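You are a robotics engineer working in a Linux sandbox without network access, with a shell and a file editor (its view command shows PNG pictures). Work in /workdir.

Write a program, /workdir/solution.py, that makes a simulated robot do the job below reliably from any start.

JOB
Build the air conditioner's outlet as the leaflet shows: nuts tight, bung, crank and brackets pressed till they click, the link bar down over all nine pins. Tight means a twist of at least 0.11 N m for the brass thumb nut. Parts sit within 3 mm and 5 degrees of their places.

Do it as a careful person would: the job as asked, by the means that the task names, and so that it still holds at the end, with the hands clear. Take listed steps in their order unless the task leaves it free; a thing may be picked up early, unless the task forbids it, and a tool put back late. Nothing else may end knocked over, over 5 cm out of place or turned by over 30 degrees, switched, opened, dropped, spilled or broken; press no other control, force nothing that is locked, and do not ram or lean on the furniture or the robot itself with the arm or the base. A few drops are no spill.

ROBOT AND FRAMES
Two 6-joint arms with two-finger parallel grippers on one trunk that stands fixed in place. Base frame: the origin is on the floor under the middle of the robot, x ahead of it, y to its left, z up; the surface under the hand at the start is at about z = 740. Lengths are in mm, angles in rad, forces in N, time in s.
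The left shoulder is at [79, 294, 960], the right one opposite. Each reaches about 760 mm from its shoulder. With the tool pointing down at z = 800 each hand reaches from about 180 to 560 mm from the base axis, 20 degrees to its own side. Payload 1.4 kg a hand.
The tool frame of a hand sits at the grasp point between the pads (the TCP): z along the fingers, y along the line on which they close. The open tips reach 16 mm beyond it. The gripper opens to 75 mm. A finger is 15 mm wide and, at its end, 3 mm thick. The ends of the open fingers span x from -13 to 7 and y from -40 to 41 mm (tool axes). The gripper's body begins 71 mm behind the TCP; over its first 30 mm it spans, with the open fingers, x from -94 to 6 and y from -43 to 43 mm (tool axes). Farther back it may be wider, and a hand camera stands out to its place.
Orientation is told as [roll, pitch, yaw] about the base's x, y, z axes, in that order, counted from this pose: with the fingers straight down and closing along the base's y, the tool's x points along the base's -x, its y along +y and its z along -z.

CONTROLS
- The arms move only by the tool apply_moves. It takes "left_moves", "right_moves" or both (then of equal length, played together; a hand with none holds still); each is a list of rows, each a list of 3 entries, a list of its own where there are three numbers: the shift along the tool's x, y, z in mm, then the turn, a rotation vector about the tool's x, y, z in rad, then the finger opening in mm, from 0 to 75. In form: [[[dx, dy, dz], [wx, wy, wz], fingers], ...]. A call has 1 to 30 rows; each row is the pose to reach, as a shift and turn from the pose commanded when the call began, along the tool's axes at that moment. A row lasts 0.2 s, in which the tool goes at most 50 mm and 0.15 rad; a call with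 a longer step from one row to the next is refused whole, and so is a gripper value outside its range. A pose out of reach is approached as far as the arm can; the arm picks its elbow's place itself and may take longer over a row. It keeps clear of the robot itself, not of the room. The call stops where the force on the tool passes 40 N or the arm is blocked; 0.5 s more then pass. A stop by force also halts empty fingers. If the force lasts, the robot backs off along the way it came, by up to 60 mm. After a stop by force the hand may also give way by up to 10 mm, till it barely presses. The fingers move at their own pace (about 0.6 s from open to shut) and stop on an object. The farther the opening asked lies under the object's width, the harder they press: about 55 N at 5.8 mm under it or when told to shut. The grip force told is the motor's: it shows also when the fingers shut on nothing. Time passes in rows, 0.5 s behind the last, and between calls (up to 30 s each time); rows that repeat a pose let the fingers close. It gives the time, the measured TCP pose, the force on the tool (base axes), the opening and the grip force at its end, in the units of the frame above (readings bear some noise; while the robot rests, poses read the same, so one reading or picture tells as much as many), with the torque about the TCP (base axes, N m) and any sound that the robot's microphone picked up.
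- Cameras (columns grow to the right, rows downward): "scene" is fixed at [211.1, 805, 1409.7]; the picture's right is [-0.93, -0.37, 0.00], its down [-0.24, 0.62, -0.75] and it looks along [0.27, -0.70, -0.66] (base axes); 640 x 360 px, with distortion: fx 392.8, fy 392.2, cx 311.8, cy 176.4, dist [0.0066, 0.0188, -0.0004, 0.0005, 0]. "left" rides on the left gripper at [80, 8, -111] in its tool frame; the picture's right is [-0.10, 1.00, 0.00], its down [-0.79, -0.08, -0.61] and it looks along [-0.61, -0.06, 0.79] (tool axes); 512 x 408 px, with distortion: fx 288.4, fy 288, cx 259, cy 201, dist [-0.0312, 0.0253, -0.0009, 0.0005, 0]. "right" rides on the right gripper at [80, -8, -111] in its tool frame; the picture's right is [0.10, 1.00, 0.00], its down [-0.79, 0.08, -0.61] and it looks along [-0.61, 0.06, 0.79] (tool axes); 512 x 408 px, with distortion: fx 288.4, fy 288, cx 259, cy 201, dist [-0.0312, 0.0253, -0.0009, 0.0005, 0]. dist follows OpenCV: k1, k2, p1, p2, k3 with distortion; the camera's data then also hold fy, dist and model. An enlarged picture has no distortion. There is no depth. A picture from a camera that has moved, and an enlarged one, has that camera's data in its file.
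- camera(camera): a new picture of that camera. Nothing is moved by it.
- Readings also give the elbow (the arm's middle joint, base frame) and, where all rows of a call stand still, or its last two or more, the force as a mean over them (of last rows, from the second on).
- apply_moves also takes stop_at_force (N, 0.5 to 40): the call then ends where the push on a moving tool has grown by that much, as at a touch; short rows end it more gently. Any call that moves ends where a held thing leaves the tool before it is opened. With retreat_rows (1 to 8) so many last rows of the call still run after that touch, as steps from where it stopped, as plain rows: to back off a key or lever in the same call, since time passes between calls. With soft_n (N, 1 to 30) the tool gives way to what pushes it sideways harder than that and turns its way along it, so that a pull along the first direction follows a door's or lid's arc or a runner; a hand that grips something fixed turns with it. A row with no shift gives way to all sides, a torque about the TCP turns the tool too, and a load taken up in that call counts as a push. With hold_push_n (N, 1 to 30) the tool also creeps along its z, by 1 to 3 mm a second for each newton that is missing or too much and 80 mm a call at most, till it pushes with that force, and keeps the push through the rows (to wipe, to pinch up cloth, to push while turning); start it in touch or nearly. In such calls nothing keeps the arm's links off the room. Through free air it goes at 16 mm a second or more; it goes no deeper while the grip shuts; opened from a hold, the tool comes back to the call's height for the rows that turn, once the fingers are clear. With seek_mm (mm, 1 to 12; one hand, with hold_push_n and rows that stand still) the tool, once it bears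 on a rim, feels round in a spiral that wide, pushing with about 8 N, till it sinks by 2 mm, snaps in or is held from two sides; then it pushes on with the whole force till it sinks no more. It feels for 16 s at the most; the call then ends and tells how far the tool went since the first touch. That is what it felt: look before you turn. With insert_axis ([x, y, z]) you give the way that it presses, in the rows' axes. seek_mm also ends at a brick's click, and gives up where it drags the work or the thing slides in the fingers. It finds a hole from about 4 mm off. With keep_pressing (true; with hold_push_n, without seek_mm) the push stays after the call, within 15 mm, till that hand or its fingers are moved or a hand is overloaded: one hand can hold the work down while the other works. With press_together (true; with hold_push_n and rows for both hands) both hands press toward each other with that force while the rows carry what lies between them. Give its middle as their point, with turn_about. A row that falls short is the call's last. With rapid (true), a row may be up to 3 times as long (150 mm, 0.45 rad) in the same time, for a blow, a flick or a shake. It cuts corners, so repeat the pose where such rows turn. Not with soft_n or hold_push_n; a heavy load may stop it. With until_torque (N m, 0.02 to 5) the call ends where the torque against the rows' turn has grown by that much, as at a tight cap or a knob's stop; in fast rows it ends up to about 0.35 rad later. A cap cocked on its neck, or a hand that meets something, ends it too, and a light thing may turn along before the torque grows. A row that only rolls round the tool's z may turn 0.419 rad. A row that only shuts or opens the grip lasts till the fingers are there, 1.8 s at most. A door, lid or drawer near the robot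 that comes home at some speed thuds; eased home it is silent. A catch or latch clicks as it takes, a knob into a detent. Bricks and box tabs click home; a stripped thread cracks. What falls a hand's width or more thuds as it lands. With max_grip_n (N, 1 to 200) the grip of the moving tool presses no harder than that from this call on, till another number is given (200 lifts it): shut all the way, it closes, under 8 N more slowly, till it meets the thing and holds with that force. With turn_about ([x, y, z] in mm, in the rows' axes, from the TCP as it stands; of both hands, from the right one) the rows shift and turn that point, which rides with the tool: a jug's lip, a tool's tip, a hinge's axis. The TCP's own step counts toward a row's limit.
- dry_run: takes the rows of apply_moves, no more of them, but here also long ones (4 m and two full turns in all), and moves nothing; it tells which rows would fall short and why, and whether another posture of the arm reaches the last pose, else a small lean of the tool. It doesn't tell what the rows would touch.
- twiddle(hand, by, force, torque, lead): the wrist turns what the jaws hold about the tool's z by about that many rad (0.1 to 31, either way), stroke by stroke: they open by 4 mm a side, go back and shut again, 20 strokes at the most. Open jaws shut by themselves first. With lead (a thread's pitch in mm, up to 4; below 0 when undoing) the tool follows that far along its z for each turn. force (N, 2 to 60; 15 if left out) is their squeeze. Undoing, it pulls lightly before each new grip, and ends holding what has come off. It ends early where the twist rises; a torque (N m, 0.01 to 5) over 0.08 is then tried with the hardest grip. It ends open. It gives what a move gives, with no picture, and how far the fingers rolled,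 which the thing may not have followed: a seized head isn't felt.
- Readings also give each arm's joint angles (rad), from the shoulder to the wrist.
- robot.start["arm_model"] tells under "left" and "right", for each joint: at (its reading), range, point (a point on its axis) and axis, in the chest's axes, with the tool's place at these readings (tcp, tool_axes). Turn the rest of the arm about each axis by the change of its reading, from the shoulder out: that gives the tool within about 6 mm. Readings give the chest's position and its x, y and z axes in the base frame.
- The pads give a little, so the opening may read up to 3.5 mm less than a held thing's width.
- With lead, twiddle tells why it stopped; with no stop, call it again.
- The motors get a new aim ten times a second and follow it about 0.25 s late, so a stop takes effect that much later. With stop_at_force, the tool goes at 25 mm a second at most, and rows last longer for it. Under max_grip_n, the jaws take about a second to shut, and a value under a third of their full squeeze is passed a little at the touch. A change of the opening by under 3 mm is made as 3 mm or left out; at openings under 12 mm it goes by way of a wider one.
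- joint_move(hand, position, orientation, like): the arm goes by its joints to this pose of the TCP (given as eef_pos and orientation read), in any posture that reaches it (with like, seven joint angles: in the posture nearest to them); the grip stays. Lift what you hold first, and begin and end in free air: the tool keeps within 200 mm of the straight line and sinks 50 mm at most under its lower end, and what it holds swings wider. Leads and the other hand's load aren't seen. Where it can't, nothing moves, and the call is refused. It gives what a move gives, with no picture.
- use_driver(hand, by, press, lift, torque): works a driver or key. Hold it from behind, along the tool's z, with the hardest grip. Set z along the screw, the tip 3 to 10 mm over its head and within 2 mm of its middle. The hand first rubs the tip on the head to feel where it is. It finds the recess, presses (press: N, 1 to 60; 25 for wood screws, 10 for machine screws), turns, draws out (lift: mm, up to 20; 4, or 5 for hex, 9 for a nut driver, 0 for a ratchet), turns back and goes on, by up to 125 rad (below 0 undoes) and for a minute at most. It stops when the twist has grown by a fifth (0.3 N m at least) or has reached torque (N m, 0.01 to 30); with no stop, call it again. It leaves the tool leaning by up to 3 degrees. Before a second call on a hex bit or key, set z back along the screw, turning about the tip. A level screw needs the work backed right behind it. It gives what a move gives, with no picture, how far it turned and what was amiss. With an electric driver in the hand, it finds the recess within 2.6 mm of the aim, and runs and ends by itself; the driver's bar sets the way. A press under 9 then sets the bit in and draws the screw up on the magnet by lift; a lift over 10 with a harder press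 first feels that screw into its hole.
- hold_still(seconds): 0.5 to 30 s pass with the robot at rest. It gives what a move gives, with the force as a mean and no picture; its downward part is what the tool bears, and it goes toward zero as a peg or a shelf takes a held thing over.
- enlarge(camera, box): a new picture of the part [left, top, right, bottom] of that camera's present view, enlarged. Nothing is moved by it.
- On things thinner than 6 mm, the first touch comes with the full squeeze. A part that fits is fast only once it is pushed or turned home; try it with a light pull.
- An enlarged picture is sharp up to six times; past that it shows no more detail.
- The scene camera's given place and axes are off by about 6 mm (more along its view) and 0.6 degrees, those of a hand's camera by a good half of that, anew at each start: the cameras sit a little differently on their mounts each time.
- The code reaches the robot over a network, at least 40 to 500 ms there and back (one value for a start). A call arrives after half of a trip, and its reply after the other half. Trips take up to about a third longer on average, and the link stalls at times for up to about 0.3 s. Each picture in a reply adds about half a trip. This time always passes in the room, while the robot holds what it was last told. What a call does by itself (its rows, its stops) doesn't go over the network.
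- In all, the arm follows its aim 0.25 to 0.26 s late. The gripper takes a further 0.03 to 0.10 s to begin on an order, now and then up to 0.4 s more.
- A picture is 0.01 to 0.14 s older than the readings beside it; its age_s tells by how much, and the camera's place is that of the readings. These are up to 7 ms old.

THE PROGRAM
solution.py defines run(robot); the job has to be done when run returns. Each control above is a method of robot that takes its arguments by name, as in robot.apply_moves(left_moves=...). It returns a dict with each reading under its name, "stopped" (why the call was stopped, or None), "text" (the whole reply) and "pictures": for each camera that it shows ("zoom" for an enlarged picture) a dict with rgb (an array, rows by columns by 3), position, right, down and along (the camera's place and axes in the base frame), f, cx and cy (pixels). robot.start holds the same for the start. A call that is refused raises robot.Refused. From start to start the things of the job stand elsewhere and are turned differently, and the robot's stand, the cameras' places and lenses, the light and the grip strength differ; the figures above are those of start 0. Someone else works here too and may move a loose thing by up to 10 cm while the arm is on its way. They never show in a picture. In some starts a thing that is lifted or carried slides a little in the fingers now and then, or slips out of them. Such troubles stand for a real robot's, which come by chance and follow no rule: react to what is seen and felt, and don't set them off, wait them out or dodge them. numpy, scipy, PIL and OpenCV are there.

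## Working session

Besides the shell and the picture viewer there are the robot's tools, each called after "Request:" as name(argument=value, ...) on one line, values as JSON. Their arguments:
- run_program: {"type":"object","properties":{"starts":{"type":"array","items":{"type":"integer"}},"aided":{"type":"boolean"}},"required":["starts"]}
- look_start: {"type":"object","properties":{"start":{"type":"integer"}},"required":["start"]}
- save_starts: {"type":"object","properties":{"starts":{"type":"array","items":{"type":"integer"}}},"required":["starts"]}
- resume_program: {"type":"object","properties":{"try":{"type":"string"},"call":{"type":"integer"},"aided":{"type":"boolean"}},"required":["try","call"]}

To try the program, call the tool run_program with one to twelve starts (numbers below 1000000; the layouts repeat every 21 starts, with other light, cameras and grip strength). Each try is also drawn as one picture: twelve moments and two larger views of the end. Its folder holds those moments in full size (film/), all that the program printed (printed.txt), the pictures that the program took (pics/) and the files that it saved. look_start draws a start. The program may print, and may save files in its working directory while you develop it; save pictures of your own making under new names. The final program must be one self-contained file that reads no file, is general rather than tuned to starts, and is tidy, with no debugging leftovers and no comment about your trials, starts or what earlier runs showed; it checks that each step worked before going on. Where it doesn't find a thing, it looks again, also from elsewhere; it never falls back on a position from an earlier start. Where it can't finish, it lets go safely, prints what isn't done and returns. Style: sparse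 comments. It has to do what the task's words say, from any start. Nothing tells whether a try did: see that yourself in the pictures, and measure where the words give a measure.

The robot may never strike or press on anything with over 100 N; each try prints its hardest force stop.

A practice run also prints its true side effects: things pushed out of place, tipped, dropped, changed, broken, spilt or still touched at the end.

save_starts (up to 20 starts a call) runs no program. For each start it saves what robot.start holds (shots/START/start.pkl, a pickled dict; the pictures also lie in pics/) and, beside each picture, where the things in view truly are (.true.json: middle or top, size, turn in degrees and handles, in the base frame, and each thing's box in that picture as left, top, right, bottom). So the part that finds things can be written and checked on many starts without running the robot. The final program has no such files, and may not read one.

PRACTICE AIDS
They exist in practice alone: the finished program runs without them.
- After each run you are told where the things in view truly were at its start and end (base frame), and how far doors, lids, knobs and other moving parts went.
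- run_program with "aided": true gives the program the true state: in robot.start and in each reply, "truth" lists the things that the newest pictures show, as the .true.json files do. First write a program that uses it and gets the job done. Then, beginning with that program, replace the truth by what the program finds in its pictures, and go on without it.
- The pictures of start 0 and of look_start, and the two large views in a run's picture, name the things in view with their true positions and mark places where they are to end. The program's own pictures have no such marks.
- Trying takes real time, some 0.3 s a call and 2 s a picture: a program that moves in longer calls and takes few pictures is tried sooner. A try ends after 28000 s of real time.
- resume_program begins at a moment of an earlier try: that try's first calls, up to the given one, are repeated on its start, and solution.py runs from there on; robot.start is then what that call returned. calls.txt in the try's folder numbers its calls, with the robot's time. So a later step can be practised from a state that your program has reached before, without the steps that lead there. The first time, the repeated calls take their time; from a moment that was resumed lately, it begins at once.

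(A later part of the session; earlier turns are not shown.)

Request:
run_program(starts=[0,1,2,3,5,6,7,8,14,19])

```text
start 0: the program ran to its end; ended at 1446 s after 576 calls; force stops 0; side effects: none; picture: runs/027_start0/film.png
truly, at the start (base frame, mm): air outlet base middle [519.0, 47.0, 759.0], turned -87.0 degrees; vane middle [681.0, 448.0, 774.0], turned 61.0 degrees; vane middle [334.0, 307.0, 778.0], turned -87.0 degrees; vane middle [277.0, 450.0, 774.0], turned 156.0 degrees; vane middle [384.0, 417.0, 774.0], turned -97.0 degrees; vane middle [476.0, 422.0, 774.0], turned 94.0 degrees; vane middle [270.0, 368.0, 774.0], turned 17.0 degrees; vane middle [572.0, 362.0, 778.0], turned -87.0 degrees; vane middle [730.0, 205.0, 774.0], turned 142.0 degrees; swing motor middle [297.0, -333.0, 755.0], turned -46.0 degrees; link bar middle [306.0, 65.0, 763.0], turned -94.0 degrees; louvre middle [378.0, 60.0, 763.0], turned -94.0 degrees; drain bung middle [480.0, -325.0, 749.0], turned 137.0 degrees; brass thumb nut middle [250.0, 75.0, 747.0], turned -150.0 degrees; brass thumb nut middle [623.0, -145.0, 747.0], turned 91.0 degrees; louvre bracket middle [627.0, -97.0, 746.0], turned -72.0 degrees
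truly, at the end (base frame, mm): air outlet base middle [519.0, 47.0, 759.0], turned -87.0 degrees; vane middle [681.0, 448.0, 774.0], turned 61.0 degrees; vane middle [522.0, 192.0, 777.0], turned -87.0 degrees; vane middle [277.0, 450.0, 774.0], turned 156.0 degrees; vane middle [384.0, 417.0, 774.0], turned -97.0 degrees; vane middle [476.0, 422.0, 774.0], turned 94.0 degrees; vane middle [270.0, 368.0, 774.0], turned 17.0 degrees; vane middle [524.0, 152.0, 777.0], turned -87.0 degrees; vane middle [527.0, 112.0, 777.0], turned -87.0 degrees; swing motor middle [297.0, -333.0, 755.0], turned -46.0 degrees; louvre middle [378.0, 60.0, 763.0], turned -94.0 degrees; drain bung middle [480.0, -325.0, 749.0], turned 137.0 degrees; brass thumb nut middle [250.0, 75.0, 747.0], turned -150.0 degrees; brass thumb nut middle [623.0, -145.0, 747.0], turned 91.0 degrees; louvre bracket middle [607.0, -339.0, 746.0], turned 165.0 degrees; louvre bracket middle [627.0, -97.0, 746.0], turned -72.0 degrees
again: the vane is not where it seemed to be
again: the vane is not where it seemed to be
again: the vane is not where it seemed to be
again: the vane is not where it seemed to be
again: the vane is not where it seemed to be
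again: the vane is not where it seemed to be
again: the vane is not where it seemed to be

start 1: the program ran to its end; ended at 664 s after 294 calls; force stops 0; side effects: none; picture: runs/027_start1/film.png
truly, at the start (base frame, mm): air outlet base middle [476.0, 100.0, 759.0], turned -90.0 degrees; vane middle [197.0, 376.0, 774.0], turned 48.0 degrees; vane middle [263.0, 511.0, 774.0], turned -168.0 degrees; vane middle [408.0, 532.0, 774.0], turned -53.0 degrees; vane middle [594.0, 266.0, 774.0], turned 128.0 degrees; vane middle [473.0, 544.0, 774.0], turned -166.0 degrees; vane middle [325.0, 531.0, 774.0], turned 13.0 degrees; vane middle [612.0, 364.0, 774.0], turned -116.0 degrees; vane middle [518.0, 378.0, 778.0], turned -90.0 degrees; swing motor middle [591.0, -148.0, 755.0], turned -120.0 degrees; link bar middle [283.0, 106.0, 763.0], turned -88.0 degrees; louvre middle [356.0, 109.0, 763.0], turned -88.0 degrees; drain bung middle [399.0, -277.0, 749.0], turned -98.0 degrees; brass thumb nut middle [481.0, -186.0, 762.0], turned 169.0 degrees; brass thumb nut middle [311.0, -156.0, 762.0], turned -171.0 degrees; louvre bracket middle [302.0, -291.0, 746.0], turned 61.0 degrees
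truly, at the end (base frame, mm): air outlet base middle [476.0, 100.0, 759.0], turned -90.0 degrees; vane middle [197.0, 376.0, 774.0], turned 48.0 degrees; vane middle [263.0, 511.0, 774.0], turned -168.0 degrees; vane middle [408.0, 532.0, 774.0], turned -53.0 degrees; vane middle [487.0, 165.0, 777.0], turned -90.0 degrees; vane middle [325.0, 531.0, 774.0], turned 13.0 degrees; vane middle [612.0, 364.0, 774.0], turned -116.0 degrees; vane middle [512.0, 278.0, 753.0], turned -1.0 degrees; swing motor middle [591.0, -148.0, 755.0], turned -120.0 degrees; link bar middle [283.0, 106.0, 763.0], turned -88.0 degrees; louvre middle [356.0, 109.0, 763.0], turned -88.0 degrees; drain bung middle [399.0, -277.0, 749.0], turned -98.0 degrees; brass thumb nut middle [481.0, -186.0, 762.0], turned 169.0 degrees; brass thumb nut middle [311.0, -156.0, 762.0], turned -171.0 degrees; louvre bracket middle [302.0, -291.0, 746.0], turned 61.0 degrees; louvre bracket middle [448.0, -283.0, 746.0], turned -84.0 degrees
again: no grip reaches the vane and its place
again: no grip reaches the vane and its place
again: no grip reaches the vane and its place
again: no grip reaches the vane and its place
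again: no grip reaches the vane and its place
again: no grip reaches the vane and its place
again: no grip reaches the vane and its place
again: no grip reaches the vane and its place
again: no grip reaches the vane and its place
GAVE UP the vane could not be fitted
e 2862, in lie
    t,hand=choose0(VANE,goal); J.inspect(t,hand); leg=J.planner.leg(t,goal); arm=J.use(leg.hand); p0=t.middle(); J.pick(arm,t,leg)
                                                                                       ^^^^^^^^
AttributeError: 'NoneType' object has no attribute 'hand'

start 2: the program ran to its end; ended at 1534 s after 701 calls; force stops 0; side effects: none; picture: runs/027_start2/film.png
truly, at the start (base frame, mm): air outlet base middle [692.0, 9.0, 759.0], turned -88.0 degrees; vane middle [386.0, 426.0, 774.0], turned 165.0 degrees; vane middle [525.0, 424.0, 774.0], turned -178.0 degrees; vane middle [507.0, 312.0, 778.0], turned -90.0 degrees; vane middle [376.0, 169.0, 774.0], turned -1.0 degrees; vane middle [588.0, 457.0, 774.0], turned -145.0 degrees; vane middle [587.0, 268.0, 778.0], turned -90.0 degrees; vane middle [736.0, 374.0, 774.0], turned -29.0 degrees; vane middle [600.0, 390.0, 774.0], turned -94.0 degrees; swing motor middle [371.0, -322.0, 755.0], turned -103.0 degrees; link bar middle [446.0, 32.0, 763.0], turned -99.0 degrees; louvre middle [518.0, 20.0, 763.0], turned -99.0 degrees; drain bung middle [370.0, -388.0, 749.0], turned 72.0 degrees; brass thumb nut middle [711.0, -373.0, 747.0], turned -154.0 degrees; brass thumb nut middle [427.0, -233.0, 747.0], turned 8.0 degrees; louvre bracket middle [753.0, -269.0, 746.0], turned 0.0 degrees
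truly, at the end (base frame, mm): air outlet base middle [573.0, 4.0, 759.0], turned -96.0 degrees; vane middle [386.0, 426.0, 774.0], turned 165.0 degrees; vane middle [525.0, 424.0, 774.0], turned -178.0 degrees; vane middle [509.0, 277.0, 760.0], turned 127.0 degrees; vane middle [376.0, 169.0, 774.0], turned -1.0 degrees; vane middle [588.0, 457.0, 774.0], turned -145.0 degrees; vane middle [631.0, 247.0, 758.0], turned 89.0 degrees; vane middle [736.0, 374.0, 774.0], turned -29.0 degrees; vane middle [613.0, 381.0, 745.0], turned 63.0 degrees; swing motor middle [371.0, -322.0, 755.0], turned -103.0 degrees; link bar middle [406.0, 32.0, 763.0], turned -96.0 degrees; louvre middle [478.0, 24.0, 763.0], turned -96.0 degrees; drain bung middle [370.0, -388.0, 749.0], turned 72.0 degrees; brass thumb nut middle [711.0, -373.0, 747.0], turned -154.0 degrees; brass thumb nut middle [427.0, -233.0, 747.0], turned 8.0 degrees; louvre bracket middle [555.0, 203.0, 762.0], turned -96.0 degrees
again: the bracket is not where it seemed to be
again: no grip reaches the vane and its place
again: no grip reaches the vane and its place
again: no grip reaches the vane and its place
again: no grip reaches the vane and its place
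again: no grip reaches the vane and its place
again: no grip reaches the vane and its place
again: no grip reaches the vane and its place
again: no grip reaches the vane and its place
again: no grip reaches the vane and its place
GAVE UP the vane could not be fitted
again: no grip reaches the vane and its place
again: no grip reaches the vane and its place
again: no grip reaches the vane and its place
again: no grip reaches the vane and its place
again: no grip reaches the vane and its place
again: no grip reaches the vane and its place
again: no grip reaches the vane and its place
again: no grip reaches the vane and its place
again: no grip reaches the vane and its place
GAVE UP the vane could not be fitted
again: no grip reaches the vane and its place
again: no grip reaches the vane and its place
TIME UP

start 3: the program ran to its end; ended at 1367 s after 672 calls; force stops 0; side effects: none; picture: runs/027_start3/film.png
truly, at the start (base frame, mm): air outlet base middle [575.0, -40.0, 759.0], turned -94.0 degrees; vane middle [292.0, 194.0, 774.0], turned -140.0 degrees; vane middle [313.0, 90.0, 774.0], turned 6.0 degrees; vane middle [755.0, 256.0, 774.0], turned -5.0 degrees; vane middle [706.0, 58.0, 774.0], turned 5.0 degrees; vane middle [377.0, 409.0, 774.0], turned 122.0 degrees; vane middle [442.0, 355.0, 774.0], turned 31.0 degrees; vane middle [510.0, 352.0, 774.0], turned -61.0 degrees; swing motor middle [704.0, -170.0, 755.0], turned -70.0 degrees; link bar middle [366.0, -50.0, 763.0], turned -90.0 degrees; louvre middle [439.0, -50.0, 763.0], turned -90.0 degrees; drain bung middle [356.0, -435.0, 749.0], turned 20.0 degrees; brass thumb nut middle [329.0, -150.0, 747.0], turned -83.0 degrees; brass thumb nut middle [507.0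, -401.0, 749.0], turned 1.0 degrees; louvre bracket middle [782.0, -372.0, 746.0], turned -141.0 degrees; louvre bracket middle [483.0, -442.0, 746.0], turned -148.0 degrees
truly, at the end (base frame, mm): air outlet base middle [545.0, -39.0, 759.0], turned -95.0 degrees; vane middle [292.0, 194.0, 774.0], turned -140.0 degrees; vane middle [313.0, 90.0, 774.0], turned 6.0 degrees; vane middle [755.0, 256.0, 774.0], turned -5.0 degrees; vane middle [562.0, 25.0, 777.0], turned -95.0 degrees; vane middle [565.0, 64.0, 777.0], turned -95.0 degrees; vane middle [569.0, 104.0, 777.0], turned -95.0 degrees; swing motor middle [704.0, -170.0, 755.0], turned -70.0 degrees; link bar middle [363.0, -49.0, 763.0], turned -91.0 degrees; louvre middle [436.0, -50.0, 763.0], turned -91.0 degrees; drain bung middle [356.0, -435.0, 749.0], turned 20.0 degrees; brass thumb nut middle [329.0, -150.0, 747.0], turned -83.0 degrees; brass thumb nut middle [507.0, -401.0, 749.0], turned 1.0 degrees; louvre bracket middle [523.0, 158.0, 762.0], turned -95.0 degrees; louvre bracket middle [490.0, -230.0, 762.0], turned 85.0 degrees; crank middle [312.0, -246.0, 746.0], turned -94.0 degrees
again: the bracket is not where it seemed to be

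start 5: the program ran to its end; ended at 901 s after 401 calls; force stops 0; side effects: none; picture: runs/027_start5/film.png
truly, at the start (base frame, mm): air outlet base middle [501.0, 59.0, 759.0], turned -96.0 degrees; vane middle [309.0, 457.0, 774.0], turned -47.0 degrees; vane middle [201.0, 201.0, 774.0], turned 0.0 degrees; vane middle [251.0, 260.0, 774.0], turned -79.0 degrees; vane middle [586.0, 436.0, 774.0], turned -81.0 degrees; vane middle [222.0, 460.0, 774.0], turned -19.0 degrees; vane middle [441.0, 462.0, 774.0], turned 143.0 degrees; vane middle [517.0, 362.0, 778.0], turned -90.0 degrees; vane middle [517.0, 318.0, 778.0], turned -90.0 degrees; swing motor middle [296.0, -328.0, 755.0], turned 31.0 degrees; link bar middle [252.0, 29.0, 763.0], turned -88.0 degrees; louvre middle [325.0, 32.0, 763.0], turned -88.0 degrees; drain bung middle [205.0, -94.0, 749.0], turned 86.0 degrees; brass thumb nut middle [588.0, -261.0, 747.0], turned -126.0 degrees; brass thumb nut middle [434.0, -314.0, 747.0], turned 134.0 degrees; louvre bracket middle [379.0, -170.0, 746.0], turned 110.0 degrees
truly, at the end (base frame, mm): air outlet base middle [500.0, 59.0, 759.0], turned -96.0 degrees; vane middle [309.0, 457.0, 774.0], turned -47.0 degrees; vane middle [527.0, 201.0, 777.0], turned -96.0 degrees; vane middle [222.0, 460.0, 774.0], turned -19.0 degrees; vane middle [523.0, 162.0, 777.0], turned -96.0 degrees; vane middle [519.0, 122.0, 777.0], turned -96.0 degrees; swing motor middle [296.0, -328.0, 755.0], turned 31.0 degrees; link bar middle [252.0, 29.0, 763.0], turned -88.0 degrees; louvre middle [325.0, 32.0, 763.0], turned -88.0 degrees; drain bung middle [205.0, -94.0, 749.0], turned 86.0 degrees; brass thumb nut middle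 [588.0, -261.0, 747.0], turned -126.0 degrees; brass thumb nut middle [434.0, -314.0, 747.0], turned 134.0 degrees; louvre bracket middle [379.0, -170.0, 746.0], turned 110.0 degrees; louvre bracket middle [552.0, -335.0, 746.0], turned -138.0 degrees; crank middle [368.0, -261.0, 761.0], turned 29.0 degrees; regulator knob middle [258.0, 592.0, 757.0], turned -90.0 degrees

start 6: the program ran to its end; ended at 863 s after 392 calls; force stops 0; side effects: none; picture: runs/027_start6/film.png
truly, at the start (base frame, mm): air outlet base middle [503.0, -26.0, 759.0], turned -90.0 degrees; vane middle [260.0, 269.0, 774.0], turned 151.0 degrees; vane middle [313.0, 402.0, 774.0], turned 60.0 degrees; vane middle [432.0, 423.0, 774.0], turned -72.0 degrees; vane middle [518.0, 440.0, 774.0], turned 50.0 degrees; vane middle [497.0, 379.0, 774.0], turned 102.0 degrees; vane middle [611.0, 167.0, 774.0], turned 26.0 degrees; vane middle [626.0, -41.0, 774.0], turned -29.0 degrees; vane middle [607.0, 433.0, 774.0], turned 110.0 degrees; swing motor middle [627.0, -125.0, 755.0], turned 55.0 degrees; link bar middle [289.0, 17.0, 763.0], turned -89.0 degrees; louvre middle [362.0, 18.0, 763.0], turned -89.0 degrees; drain bung middle [304.0, -211.0, 749.0], turned -128.0 degrees; brass thumb nut middle [391.0, -251.0, 747.0], turned -124.0 degrees; brass thumb nut middle [385.0, -410.0, 747.0], turned 50.0 degrees; louvre bracket middle [642.0, -274.0, 746.0], turned 94.0 degrees
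truly, at the end (base frame, mm): air outlet base middle [503.0, -26.0, 759.0], turned -90.0 degrees; vane middle [515.0, 119.0, 777.0], turned -90.0 degrees; vane middle [313.0, 402.0, 774.0], turned 60.0 degrees; vane middle [432.0, 423.0, 774.0], turned -72.0 degrees; vane middle [518.0, 440.0, 774.0], turned 50.0 degrees; vane middle [497.0, 379.0, 774.0], turned 102.0 degrees; vane middle [515.0, 39.0, 777.0], turned -90.0 degrees; vane middle [515.0, 79.0, 777.0], turned -91.0 degrees; vane middle [607.0, 433.0, 774.0], turned 110.0 degrees; swing motor middle [627.0, -125.0, 755.0], turned 55.0 degrees; link bar middle [289.0, 17.0, 763.0], turned -89.0 degrees; louvre middle [362.0, 18.0, 763.0], turned -89.0 degrees; drain bung middle [304.0, -211.0, 749.0], turned -128.0 degrees; brass thumb nut middle [391.0, -251.0, 747.0], turned -124.0 degrees; brass thumb nut middle [385.0, -410.0, 747.0], turned 50.0 degrees; louvre bracket middle [642.0, -274.0, 746.0], turned 94.0 degrees

start 7: the program ran to its end; ended at 870 s after 413 calls; force stops 0; side effects: none; picture: runs/027_start7/film.png
truly, at the start (base frame, mm): air outlet base middle [568.0, -46.0, 759.0], turned -87.0 degrees; vane middle [404.0, 324.0, 774.0], turned 67.0 degrees; vane middle [667.0, 47.0, 774.0], turned -178.0 degrees; vane middle [457.0, 262.0, 778.0], turned -90.0 degrees; vane middle [313.0, -6.0, 774.0], turned 141.0 degrees; vane middle [689.0, 326.0, 774.0], turned -106.0 degrees; vane middle [576.0, 351.0, 774.0], turned 130.0 degrees; vane middle [617.0, 218.0, 778.0], turned -90.0 degrees; swing motor middle [309.0, -191.0, 755.0], turned 97.0 degrees; link bar middle [366.0, -50.0, 763.0], turned -90.0 degrees; louvre middle [439.0, -50.0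, 763.0], turned -90.0 degrees; drain bung middle [445.0, -424.0, 749.0], turned 169.0 degrees; brass thumb nut middle [435.0, -279.0, 749.0], turned 178.0 degrees; brass thumb nut middle [685.0, -258.0, 747.0], turned -151.0 degrees; louvre bracket middle [322.0, -360.0, 746.0], turned 53.0 degrees; louvre bracket middle [373.0, -429.0, 746.0], turned -148.0 degrees
truly, at the end (base frame, mm): air outlet base middle [534.0, -43.0, 759.0], turned -85.0 degrees; vane middle [404.0, 324.0, 774.0], turned 67.0 degrees; vane middle [539.0, 22.0, 777.0], turned -86.0 degrees; vane middle [537.0, 62.0, 777.0], turned -86.0 degrees; vane middle [533.0, 102.0, 777.0], turned -85.0 degrees; vane middle [689.0, 326.0, 774.0], turned -106.0 degrees; vane middle [295.0, 60.0, 774.0], turned 58.0 degrees; vane middle [576.0, 351.0, 774.0], turned 130.0 degrees; vane middle [618.0, 218.0, 778.0], turned -90.0 degrees; swing motor middle [309.0, -191.0, 755.0], turned 97.0 degrees; link bar middle [359.0, -53.0, 763.0], turned -87.0 degrees; louvre middle [432.0, -50.0, 763.0], turned -87.0 degrees; drain bung middle [445.0, -424.0, 749.0], turned 169.0 degrees; brass thumb nut middle [435.0, -279.0, 749.0], turned 178.0 degrees; brass thumb nut middle [685.0, -258.0, 747.0], turned -151.0 degrees; louvre bracket middle [322.0, -360.0, 746.0], turned 53.0 degrees
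again: the vane does not get to its place as it is held
again: the vane is not where it seemed to be

start 8: the program ran to its end; ended at 857 s after 373 calls; force stops 0; side effects: none; picture: runs/027_start8/film.png
truly, at the start (base frame, mm): air outlet base middle [472.0, 30.0, 759.0], turned -88.0 degrees; vane middle [272.0, 462.0, 774.0], turned -134.0 degrees; vane middle [217.0, 97.0, 774.0], turned 12.0 degrees; vane middle [582.0, 216.0, 774.0], turned -162.0 degrees; vane middle [342.0, 466.0, 774.0], turned -168.0 degrees; vane middle [604.0, 457.0, 774.0], turned -149.0 degrees; vane middle [535.0, 457.0, 774.0], turned -161.0 degrees; vane middle [215.0, 218.0, 774.0], turned -11.0 degrees; vane middle [610.0, 360.0, 774.0], turned 152.0 degrees; swing motor middle [234.0, -189.0, 755.0], turned 165.0 degrees; link bar middle [266.0, 50.0, 763.0], turned -90.0 degrees; louvre middle [339.0, 50.0, 763.0], turned -90.0 degrees; drain bung middle [570.0, -57.0, 749.0], turned -141.0 degrees; brass thumb nut middle [587.0, -8.0, 747.0], turned -6.0 degrees; brass thumb nut middle [471.0, -210.0, 762.0], turned -104.0 degrees; louvre bracket middle [240.0, -349.0, 746.0], turned 114.0 degrees
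truly, at the end (base frame, mm): air outlet base middle [471.0, 30.0, 759.0], turned -88.0 degrees; vane middle [477.0, 175.0, 777.0], turned -88.0 degrees; vane middle [217.0, 97.0, 774.0], turned 12.0 degrees; vane middle [480.0, 96.0, 777.0], turned -88.0 degrees; vane middle [461.0, 506.0, 745.0], turned -14.0 degrees; vane middle [604.0, 457.0, 774.0], turned -149.0 degrees; vane middle [479.0, 136.0, 777.0], turned -88.0 degrees; vane middle [215.0, 218.0, 774.0], turned -11.0 degrees; vane middle [610.0, 360.0, 774.0], turned 152.0 degrees; swing motor middle [234.0, -189.0, 755.0], turned 165.0 degrees; link bar middle [266.0, 50.0, 763.0], turned -90.0 degrees; louvre middle [339.0, 50.0, 763.0], turned -90.0 degrees; drain bung middle [570.0, -57.0, 749.0], turned -141.0 degrees; brass thumb nut middle [587.0, -8.0, 747.0], turned -6.0 degrees; brass thumb nut middle [471.0, -210.0, 762.0], turned -104.0 degrees; louvre bracket middle [240.0, -349.0, 746.0], turned 114.0 degrees
again: the vane is not where it seemed to be

start 14: the program ran to its end; ended at 988 s after 472 calls; force stops 0; side effects: none; picture: runs/027_start14/film.png
truly, at the start (base frame, mm): air outlet base middle [526.0, 100.0, 759.0], turned -90.0 degrees; vane middle [262.0, 274.0, 774.0], turned 24.0 degrees; vane middle [259.0, 179.0, 774.0], turned 37.0 degrees; vane middle [300.0, 399.0, 774.0], turned 178.0 degrees; vane middle [379.0, 468.0, 774.0], turned 72.0 degrees; vane middle [532.0, 545.0, 774.0], turned 22.0 degrees; vane middle [522.0, 358.0, 778.0], turned -88.0 degrees; vane middle [619.0, 522.0, 774.0], turned -59.0 degrees; vane middle [602.0, 361.0, 778.0], turned -88.0 degrees; swing motor middle [554.0, -187.0, 759.0], turned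 -91.0 degrees; link bar middle [316.0, 100.0, 763.0], turned -90.0 degrees; louvre middle [389.0, 100.0, 763.0], turned -90.0 degrees; drain bung middle [389.0, -281.0, 749.0], turned 122.0 degrees; brass thumb nut middle [584.0, -279.0, 747.0], turned 157.0 degrees; brass thumb nut middle [472.0, -283.0, 747.0], turned 138.0 degrees; louvre bracket middle [626.0, 71.0, 746.0], turned 40.0 degrees
truly, at the end (base frame, mm): air outlet base middle [526.0, 100.0, 759.0], turned -90.0 degrees; vane middle [537.0, 245.0, 777.0], turned -90.0 degrees; vane middle [379.0, 468.0, 774.0], turned 72.0 degrees; vane middle [532.0, 545.0, 774.0], turned 22.0 degrees; vane middle [537.0, 165.0, 777.0], turned -90.0 degrees; vane middle [619.0, 522.0, 774.0], turned -59.0 degrees; vane middle [537.0, 204.0, 777.0], turned -90.0 degrees; swing motor middle [554.0, -187.0, 759.0], turned -91.0 degrees; link bar middle [316.0, 100.0, 763.0], turned -90.0 degrees; louvre middle [389.0, 100.0, 763.0], turned -90.0 degrees; drain bung middle [389.0, -281.0, 749.0], turned 122.0 degrees; brass thumb nut middle [584.0, -279.0, 747.0], turned 157.0 degrees; brass thumb nut middle [472.0, -283.0, 747.0], turned 138.0 degrees; louvre bracket middle [487.0, 295.0, 762.0], turned 90.0 degrees; crank middle [349.0, -151.0, 754.0], turned 21.0 degrees; regulator knob middle [308.0, 642.0, 757.0], turned -90.0 degrees
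again: the bracket is not where it seemed to be

start 19: the program ran to its end; ended at 451 s after 226 calls; force stops 0; side effects: ao vane6 is still touched; picture: runs/027_start19/film.png
truly, at the start (base frame, mm): air outlet base middle [521.0, 31.0, 759.0], turned -87.0 degrees; vane middle [305.0, 504.0, 774.0], turned 51.0 degrees; vane middle [481.0, 459.0, 774.0], turned -105.0 degrees; vane middle [394.0, 342.0, 778.0], turned -89.0 degrees; vane middle [395.0, 298.0, 778.0], turned -89.0 degrees; vane middle [600.0, 466.0, 774.0], turned 132.0 degrees; vane middle [259.0, 219.0, 774.0], turned 44.0 degrees; vane middle [642.0, 229.0, 774.0], turned -160.0 degrees; vane middle [408.0, 417.0, 774.0], turned 100.0 degrees; swing motor middle [398.0, -364.0, 755.0], turned -118.0 degrees; link bar middle [316.0, 25.0, 763.0], turned -89.0 degrees; louvre middle [389.0, 26.0, 763.0], turned -89.0 degrees; drain bung middle [497.0, -248.0, 752.0], turned -90.0 degrees; brass thumb nut middle [265.0, -325.0, 747.0], turned -165.0 degrees; louvre bracket middle [648.0, -13.0, 746.0], turned 82.0 degrees; louvre bracket middle [633.0, -286.0, 746.0], turned -31.0 degrees
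truly, at the end (base frame, mm): air outlet base middle [523.0, 31.0, 759.0], turned -87.0 degrees; vane middle [305.0, 504.0, 774.0], turned 51.0 degrees; vane middle [481.0, 459.0, 774.0], turned -105.0 degrees; vane middle [394.0, 342.0, 778.0], turned -89.0 degrees; vane middle [395.0, 298.0, 778.0], turned -89.0 degrees; vane middle [600.0, 466.0, 774.0], turned 132.0 degrees; vane middle [259.0, 219.0, 774.0], turned 44.0 degrees; vane middle [642.0, 229.0, 810.0], turned -160.0 degrees; vane middle [408.0, 417.0, 774.0], turned 100.0 degrees; swing motor middle [398.0, -364.0, 755.0], turned -118.0 degrees; link bar middle [316.0, 25.0, 763.0], turned -89.0 degrees; louvre middle [389.0, 26.0, 763.0], turned -89.0 degrees; drain bung middle [497.0, -248.0, 753.0], turned -90.0 degrees; brass thumb nut middle [569.0, -325.0, 747.0], turned 112.0 degrees; brass thumb nut middle [265.0, -325.0, 747.0], turned -165.0 degrees; louvre bracket middle [475.0, 223.0, 762.0], turned -88.0 degrees
again: the bracket is not where it seemed to be
(*p[:2],TABLE)); say('LAID',p,fl)
                 ~~~~~~^^^^^^^^^
  File "solution.py", line 91, in raised
    return shift(z=dz) @ T
           ~~~~~~~~~~~~^~~
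ValueError: matmul: Input operand 1 does not have enough dimensions (has 0, gufunc core with signature (n?,k),(k,m?)->(n?,m?) requires 1)
```

```bash
cd /workdir; for s in 0 1 2 3 5 6 7 8 14 19; do echo "== $s"; grep 'LAID\|FOUND\|carry\|pull\|PRINT\|FITTED\|picked' runs/027_start$s/out.txt | sed 's/  */ /g' | awk '/picked/{if(p)print substr($0,1,80);p=0;next} /carry.*w46/{p=1} {print substr($0,1,130)}' | uniq -f2 | grep -v 'carry vane left w2.5' | head -36; done | cut -d' ' -f2- | head -190
```

```text
0
180 c73 LAID [583.4 294. 773.5] 755.310302734375
184 c76 FOUND ['[724.9 212.7 750.8] y58 t82']
200 c85 pull vane 14 ('left', '[749.8 227.9 763.7] y-105 t48', array([-80., 0., 0.]))
236 c99 PRINT again: the vane is not where it seemed to be
262 c113 pull vane 13 ('left', '[741.9 228.3 762.2] y-75 t40', array([-80., 0., 0.]))
303 c127 PRINT again: the vane is not where it seemed to be
328 c141 pull vane 13 ('left', '[735.7 227.5 762. ] y-75 t40', array([-80., 0., 0.]))
371 c156 PRINT again: the vane is not where it seemed to be
398 c170 pull vane 14 ('left', '[732.2 227.7 762. ] y-75 t40', array([-80., 0., 0.]))
442 c186 PRINT again: the vane is not where it seemed to be
468 c200 pull vane 14 ('left', '[728.9 225.8 762. ] y-75 t40', array([-80., 0., 0.]))
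510 c215 PRINT again: the vane is not where it seemed to be
535 c228 pull vane 15 ('left', '[724.6 224.3 761.9] y-75 t40', array([-50., 0., 0.]))
569 c239 PRINT again: the vane is not where it seemed to be
592 c251 pull vane 17 ('left', '[725.3 220.4 764.1] y-150 t46', array([-50., 0., 0.]))
627 c265 PRINT again: the vane is not where it seemed to be
667 c282 carry vane left w46.2 cost40.6 from [707.9 216.1 759.6] y-165 t41 to [ 426. -225.9 775.1] y130 t41 table
729 c296 picked inhand [-0.7 0.2 0.1 -0.1 0.1 -0.6]
760 c310 carry vane right w46.2 cost26.3 from [ 436.5 -237. 774.7] y127 t34 to [ 430. -252.5 786.7] y-115 t65 table
826 c326 picked inhand [ 0.7 0.1 0.2 0.1 -0.5 -0.6]
851 c338 carry vane right w2.5 cost5.7 from [ 416.2 -227.1 796.8] y151 t39 to [502.5 108.2 786.1] y-177 t40 base
896 c364 FITTED vane base [512.1 44.5 739.6] y-87 t0
952 c387 LAID [489.9 322.5 778.5] 755.3606567382812
956 c389 FOUND ['[517.4 320.1 767.8] y-125 t81']
960 c392 carry vane left w46.2 cost46.6 from [494.2 312.9 776.1] y-166 t18 to [ 320.9 -147.6 760.8] y-173 t19 table
c402 picked inhand [-0.2 0.1 -0.2 0.2 -0.1 -0.1]
c417 carry vane right w46.2 cost35.0 from [ 323. -144.6 760.7] y-172 t9 to [ 442.3 -249.4 776. ] y128 t9 table
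c430 picked inhand [0.8 0. 0.2 0.2 0.3 0.3]
c444 carry vane right w46.2 cost25.4 from [ 435.5 -241.2 773. ] y-53 t33 to [ 431. -250.3 784.3] y-115 t65 table
c458 picked inhand [-1.4 0.1 -0.2 0.3 -2.4 -0.1]
c498 FITTED vane base [516.2 43.9 739.5] y-87 t0
c521 LAID [400.7 340.2 778.6] 755.3994140625
c523 FOUND ['[422.2 358.7 766.9] y-22 t82']
c527 carry vane left w46.2 cost22.2 from [391.1 346. 771.6] y-153 t57 to [456.3 315.2 787.2] y115 t40 table
c538 picked inhand [-0.3 -0.2 0.6 -1. -0.3 1.6]
c550 carry vane left w46.2 cost3.8 from [453.5 325. 786.5] y124 t0 to [519.8 191.1 775.9] y-82 t0 base
1
158 c74 LAID [470.6 268.1 773.6] 743.9027099609375
166 c78 FOUND []
187 c88 carry vane left w46.2 cost25.2 from [457.5 228.8 767.2] y70 t14 to [314. 398.1 778.2] y-140 t14 table
235 c99 picked inhand [-0.2 -0. 0.5 -0.2 -0.5 0.1]
255 c111 carry vane left w46.2 cost31.3 from [309.4 401. 775.7] y-141 t3 to [320.1 397.4 775.9] y-52 t3 table
298 c121 picked inhand [ 0.7 -0. 0.1 -0.1 -0.1 0.3]
318 c133 carry vane left w46.2 cost22.8 from [324.6 390.7 775.5] y127 t2 to [328.5 398.1 775.7] y158 t3 table
362 c143 picked inhand [ 0.3 -0.1 -0.5 -0.7 1.3 -0.6]
379 c155 carry vane left w46.2 cost14.3 from [316. 402.6 771.9] y154 t58 to [487.6 219.7 776.3] y-85 t40 base
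429 c170 picked inhand [ 0.5 0.1 -1.8 1. 0.1 -1.1]
457 c185 carry vane left w46.2 cost3.8 from [489.8 209. 776. ] y-84 t0 to [485.8 172.3 776. ] y95 t0 base
478 c196 picked inhand [0.1 0. 0.3 0.2 0.1 0.2]
498 c209 FITTED vane base [474. 105.5 739.5] y-90 t0
541 c232 LAID [499.3 271.2 778.6] 743.6463623046875
544 c234 FOUND ['[509.3 249.3 754.7] y130 t82']
553 c240 pull vane 0 None
553 c240 PRINT again: no grip reaches the vane and its place
565 c246 pull vane 0 None
565 c246 PRINT again: no grip reaches the vane and its place
577 c252 pull vane 0 None
577 c252 PRINT again: no grip reaches the vane and its place
588 c258 pull vane 0 None
588 c258 PRINT again: no grip reaches the vane and its place
600 c264 pull vane 0 None
600 c264 PRINT again: no grip reaches the vane and its place
612 c270 pull vane 0 None
612 c270 PRINT again: no grip reaches the vane and its place
624 c276 pull vane 0 None
624 c276 PRINT again: no grip reaches the vane and its place
636 c282 pull vane 0 None
636 c282 PRINT again: no grip reaches the vane and its place
648 c288 pull vane 0 None
648 c288 PRINT again: no grip reaches the vane and its place
648 c288 PRINT GAVE UP the vane could not be fitted
2
482 c221 PRINT again: the bracket is not where it seemed to be
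505 c231 carry bracket right w30.0 cost14.0 from [ 735.5 -271.8 757.3] y-180 t45 to [426. 41.8 783.7] y-30 t45 table
544 c253 carry bracket left w11.8 cost4.3 from [447.5 43.7 783.9] y60 t10 to [544.1 203.5 779.9] y174 t10 base
612 c293 FITTED bracket base [572.9 5.5 738.9] y-96 t0
623 c298 carry bracket right w30.0 cost11.4 from [ 526.5 -376.4 760.4] y98 t40 to [ 532. -298.7 789.8] y90 t50 table
666 c321 carry bracket right w30.0 cost2.5 from [ 533.1 -281.2 791.5] y-91 t0 to [ 512.8 -185.5 780.1] y84 t0 base
732 c366 FITTED bracket base [573.8 4.1 738.9] y-96 t0
784 c390 LAID [639.1 261.6 778.5] 755.4014892578125
787 c392 FOUND ['[662.8 261.7 762.9] y88 t74']
818 c404 pull vane 0 None
818 c404 PRINT again: no grip reaches the vane and its place
852 c416 pull vane 0 None
852 c416 PRINT again: no grip reaches the vane and its place
884 c428 pull vane 0 None
884 c428 PRINT again: no grip reaches the vane and its place
918 c440 pull vane 0 None
918 c440 PRINT again: no grip reaches the vane and its place
950 c452 pull vane 0 None
950 c452 PRINT again: no grip reaches the vane and its place
984 c464 pull vane 0 None
984 c464 PRINT again: no grip reaches the vane and its place
c473 pull vane 0 None
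c473 PRINT again: no grip reaches the vane and its place
c485 pull vane 0 None
c485 PRINT again: no grip reaches the vane and its place
c497 pull vane 0 None
c497 PRINT again: no grip reaches the vane and its place
c497 PRINT GAVE UP the vane could not be fitted
c519 LAID [510.3 262.3 778.5] 755.3748779296875
c521 FOUND ['[658.9 265.1 766.8] y90 t73', '[508.6 243. 766.5] y128 t81']
c534 pull vane 0 None
c534 PRINT again: no grip reaches the vane and its place
c548 pull vane 0 None
c548 PRINT again: no grip reaches the vane and its place
c562 pull vane 0 None
c562 PRINT again: no grip reaches the vane and its place
3
233 c110 pull bracket 12 ('right', '[ 761.4 -375.3 766.2] y-75 t54', array([-80., 0., 0.]))
265 c123 PRINT again: the bracket is not where it seemed to be
283 c132 pull bracket 13 ('right', '[ 764.3 -376.7 766.1] y-75 t54', array([-80., 0., 0.]))
315 c145 carry bracket right w41.0 cost20.8 from [ 690.5 -377.6 760. ] y157 t41 to [522.6 67.4 763.8] y-93 t40 table
372 c170 carry bracket left w30.0 cost12.0 from [508.5 85.5 761.7] y150 t45 to [382. -77.8 783.5] y30 t45 table
424 c194 carry bracket left w30.0 cost2.5 from [395.6 -71.5 784.1] y30 t0 to [523. 157.8 780.7] y85 t0 base
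488 c239 FITTED bracket base [544.4 -39.7 739.6] y-95 t0
498 c244 carry bracket right w30.0 cost14.7 from [ 481. -447.7 760.6] y-149 t0 to [ 482.8 -334.2 775.5] y60 t0 table
541 c268 carry bracket right w30.0 cost10.6 from [ 475.5 -345.7 774.2] y-120 t50 to [ 477.4 -343.5 791.9] y60 t40 table
587 c292 carry bracket right w30.0 cost2.5 from [ 484.9 -328.7 791.5] y-120 t0 to [ 488.2 -231.3 780.9] y85 t0 base
648 c334 FITTED bracket base [546.4 -41.5 739.6] y-95 t0
701 c356 LAID [559. 227.3 773.5] 755.3045654296875
704 c358 FOUND ['[545. 240.1 766.5] y-168 t80']
707 c361 carry vane left w46.2 cost31.6 from [563.8 254.4 775.5] y-137 t10 to [419.4 233.7 776.2] y-98 t12 table
751 c371 picked inhand [-0.3 0.1 0. 0.2 0. 0.1]
770 c383 carry vane left w46.2 cost22.6 from [418.9 230.6 775.6] y82 t3 to [431.4 236.2 775.8] y142 t3 table
818 c394 picked inhand [ 0.4 0. 0. 0.1 -0. -0.2]
834 c406 carry vane left w46.2 cost14.2 from [420.4 244.3 771.7] y146 t58 to [373.2 226.7 777.1] y-65 t40 vane block
859 c417 picked inhand [-0.3 -0. -0.7 -0. 0.2 -0.3]
920 c456 FITTED vane base [543. -40.9 739.6] y-95 t0
970 c479 LAID [559.7 244.3 773.4] 755.3699951171875
974 c481 FOUND ['[591.5 237.7 766.7] y86 t82']
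978 c484 carry vane left w46.2 cost33.6 from [605.5 252.4 776.7] y-136 t22 to [414.5 232.6 777.1] y-111 t22 table
c496 picked inhand [-0.1 0.1 -0.2 -0. 0.4 0.1]
c508 carry vane left w46.2 cost23.6 from [414.3 232. 775.6] y68 t2 to [427.8 232.6 775.9] y128 t3 table
c519 picked inhand [-0.7 -0.2 -0.3 -0.6 0.4 -0.1]
c531 carry vane left w46.2 cost15.2 from [419. 242.8 771.9] y123 t58 to [379.7 228.9 777.2] y-85 t40 vane block
c542 picked inhand [ 0.2 0.1 -0.4 0.4 -0.1 -0.3]
c557 carry vane left w46.2 cost5.1 from [380.8 213.4 776.4] y95 t20 to [564.6 68.7 775.4] y-90 t20 base
c568 picked inhand [ 0.2 -0.2 -0.6 -0.5 -0.3 -0.3]
c589 FITTED vane base [544.2 -40.2 739.5] y-95 t0
c611 LAID [478.3 280.7 773.5] 755.3990478515625
c613 FOUND ['[476.5 324.4 750.8] y64 t81']
c621 carry vane left w46.2 cost11.0 from [479.7 291.4 765.4] y-84 t32 to [536.3 228.6 777.4] y-85 t40 vane block
c632 picked inhand [ 0.2 -0.1 -0.1 -0.5 0.3 0.3]
c670 FITTED vane base [544.2 -39.4 739.5] y-95 t0
5
158 c76 LAID [474.1 189.8 778.6] 743.757568359375
165 c80 FOUND ['[471.6 160. 755.4] y161 t82']
176 c86 carry vane left w46.2 cost44.3 from [459.7 176.6 763.5] y117 t8 to [412.5 90.1 760.5] y158 t3 table
220 c96 picked inhand [ 0.5 -0. 0.3 0. -0.5 0. ]
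244 c111 carry vane right w46.2 cost35.7 from [407.6 92.9 761.1] y-22 t3 to [ 596.3 -311.8 760.6] y-82 t3 table
298 c123 picked inhand [-0.6 -0. -0.6 0.2 -0.4 0.3]
325 c138 carry vane right w46.2 cost26.3 from [ 594.3 -305.8 757.1] y94 t54 to [ 322.5 -273.5 785.9] y125 t45 table
375 c150 picked inhand [-0. 0.3 -0.1 0.7 0.1 -0.1]
396 c162 carry vane left w46.2 cost6.6 from [ 314.4 -257.3 786.5] y120 t40 to [516.8 129.6 776. ] y84 t40 base
427 c176 picked inhand [-0.1 -0. -0.6 -0.1 0.9 -0.3]
446 c189 FITTED vane base [499.5 61. 739.4] y-96 t0
491 c213 LAID [436. 284.4 778.7] 740.0
494 c215 FOUND ['[421.3 312.2 765.5] y88 t70']
522 c227 carry vane left w46.2 cost22.4 from [432.4 288.2 769.5] y124 t15 to [476.6 350.3 776.1] y82 t12 table
567 c238 picked inhand [ 0.6 0.1 -0.3 0.3 0.2 -0.1]
586 c250 carry vane left w46.2 cost13.6 from [474.9 339.4 772.8] y83 t39 to [514.4 204.7 774.5] y169 t60 base
623 c260 picked inhand [-0.2 -0.1 0.1 -0.4 0.6 -0.1]
684 c299 FITTED vane base [498.3 60.6 739.4] y-96 t0
722 c321 LAID [558.5 405.9 773.5] 740.0
725 c323 FOUND ['[568.4 382.7 751.2] y138 t81']
729 c326 carry vane left w46.2 cost22.5 from [564. 407.6 760.9] y-83 t9 to [479.5 346.4 776. ] y68 t9 table
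773 c336 picked inhand [ 0.3 0.2 -0.4 0.3 -0.2 0.2]
796 c348 carry vane left w46.2 cost13.6 from [476.8 337.8 772.4] y-116 t59 to [434.6 308.1 777. ] y95 t40 vane block
837 c360 picked inhand [-0.4 0.1 -0.8 0.4 0.2 -0.2]
894 c399 FITTED vane base [498.3 61.7 739.4] y-96 t0
6
156 c73 LAID [513.7 72.9 773.5] 754.8759765625
161 c75 FOUND ['[557.7 86.2 754.8] y-17 t81']
170 c81 carry vane left w46.2 cost14.3 from [527.2 76.1 769.3] y-171 t41 to [507.5 68.9 776.6] y55 t40 base
202 c92 picked inhand [-1.3 0.1 -0.9 0.1 -0.5 -0.1]
229 c107 carry vane left w46.2 cost4.4 from [513.6 75.4 775.8] y-114 t20 to [511.8 44.5 775.8] y96 t20 base
248 c119 picked inhand [ 0.2 0.1 -0.3 0.2 0.6 0.2]
266 c132 FITTED vane base [502.8 -24.5 739.8] y-90 t0
313 c154 LAID [527.3 -93.7 773.6] 754.7279052734375
327 c159 FOUND ['[ 519.8 -100.9 752.9] y137 t77']
346 c166 carry vane right w46.2 cost18.0 from [551.6 -99.6 777.7] y170 t18 to [472.4 -79.7 770.4] y-70 t18 table
392 c177 picked inhand [ 0.6 -0. 0.5 -0.2 0. 0.2]
412 c189 carry vane right w4.4 cost42.4 from [442.6 -58.6 761.9] y-68 t7 to [434.7 -48.9 761.5] y-36 t7 table
476 c212 carry vane right w46.2 cost25.3 from [478.4 -58.3 764.7] y-39 t3 to [ 412.3 -305.1 775.7] y112 t3 table
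520 c222 picked inhand [-0.8 -0. -0.7 -0. -0.3 -0.1]
548 c238 carry vane right w46.2 cost15.0 from [ 416.5 -308.7 773.5] y114 t38 to [509. 148.5 775. ] y-125 t60 base
575 c248 picked inhand [-0.5 -0.1 -0.1 -0.3 0.7 -0.3]
598 c263 carry vane left w46.2 cost4.0 from [516.4 160.3 776.3] y55 t0 to [511.9 78.2 776.3] y-95 t0 base
```

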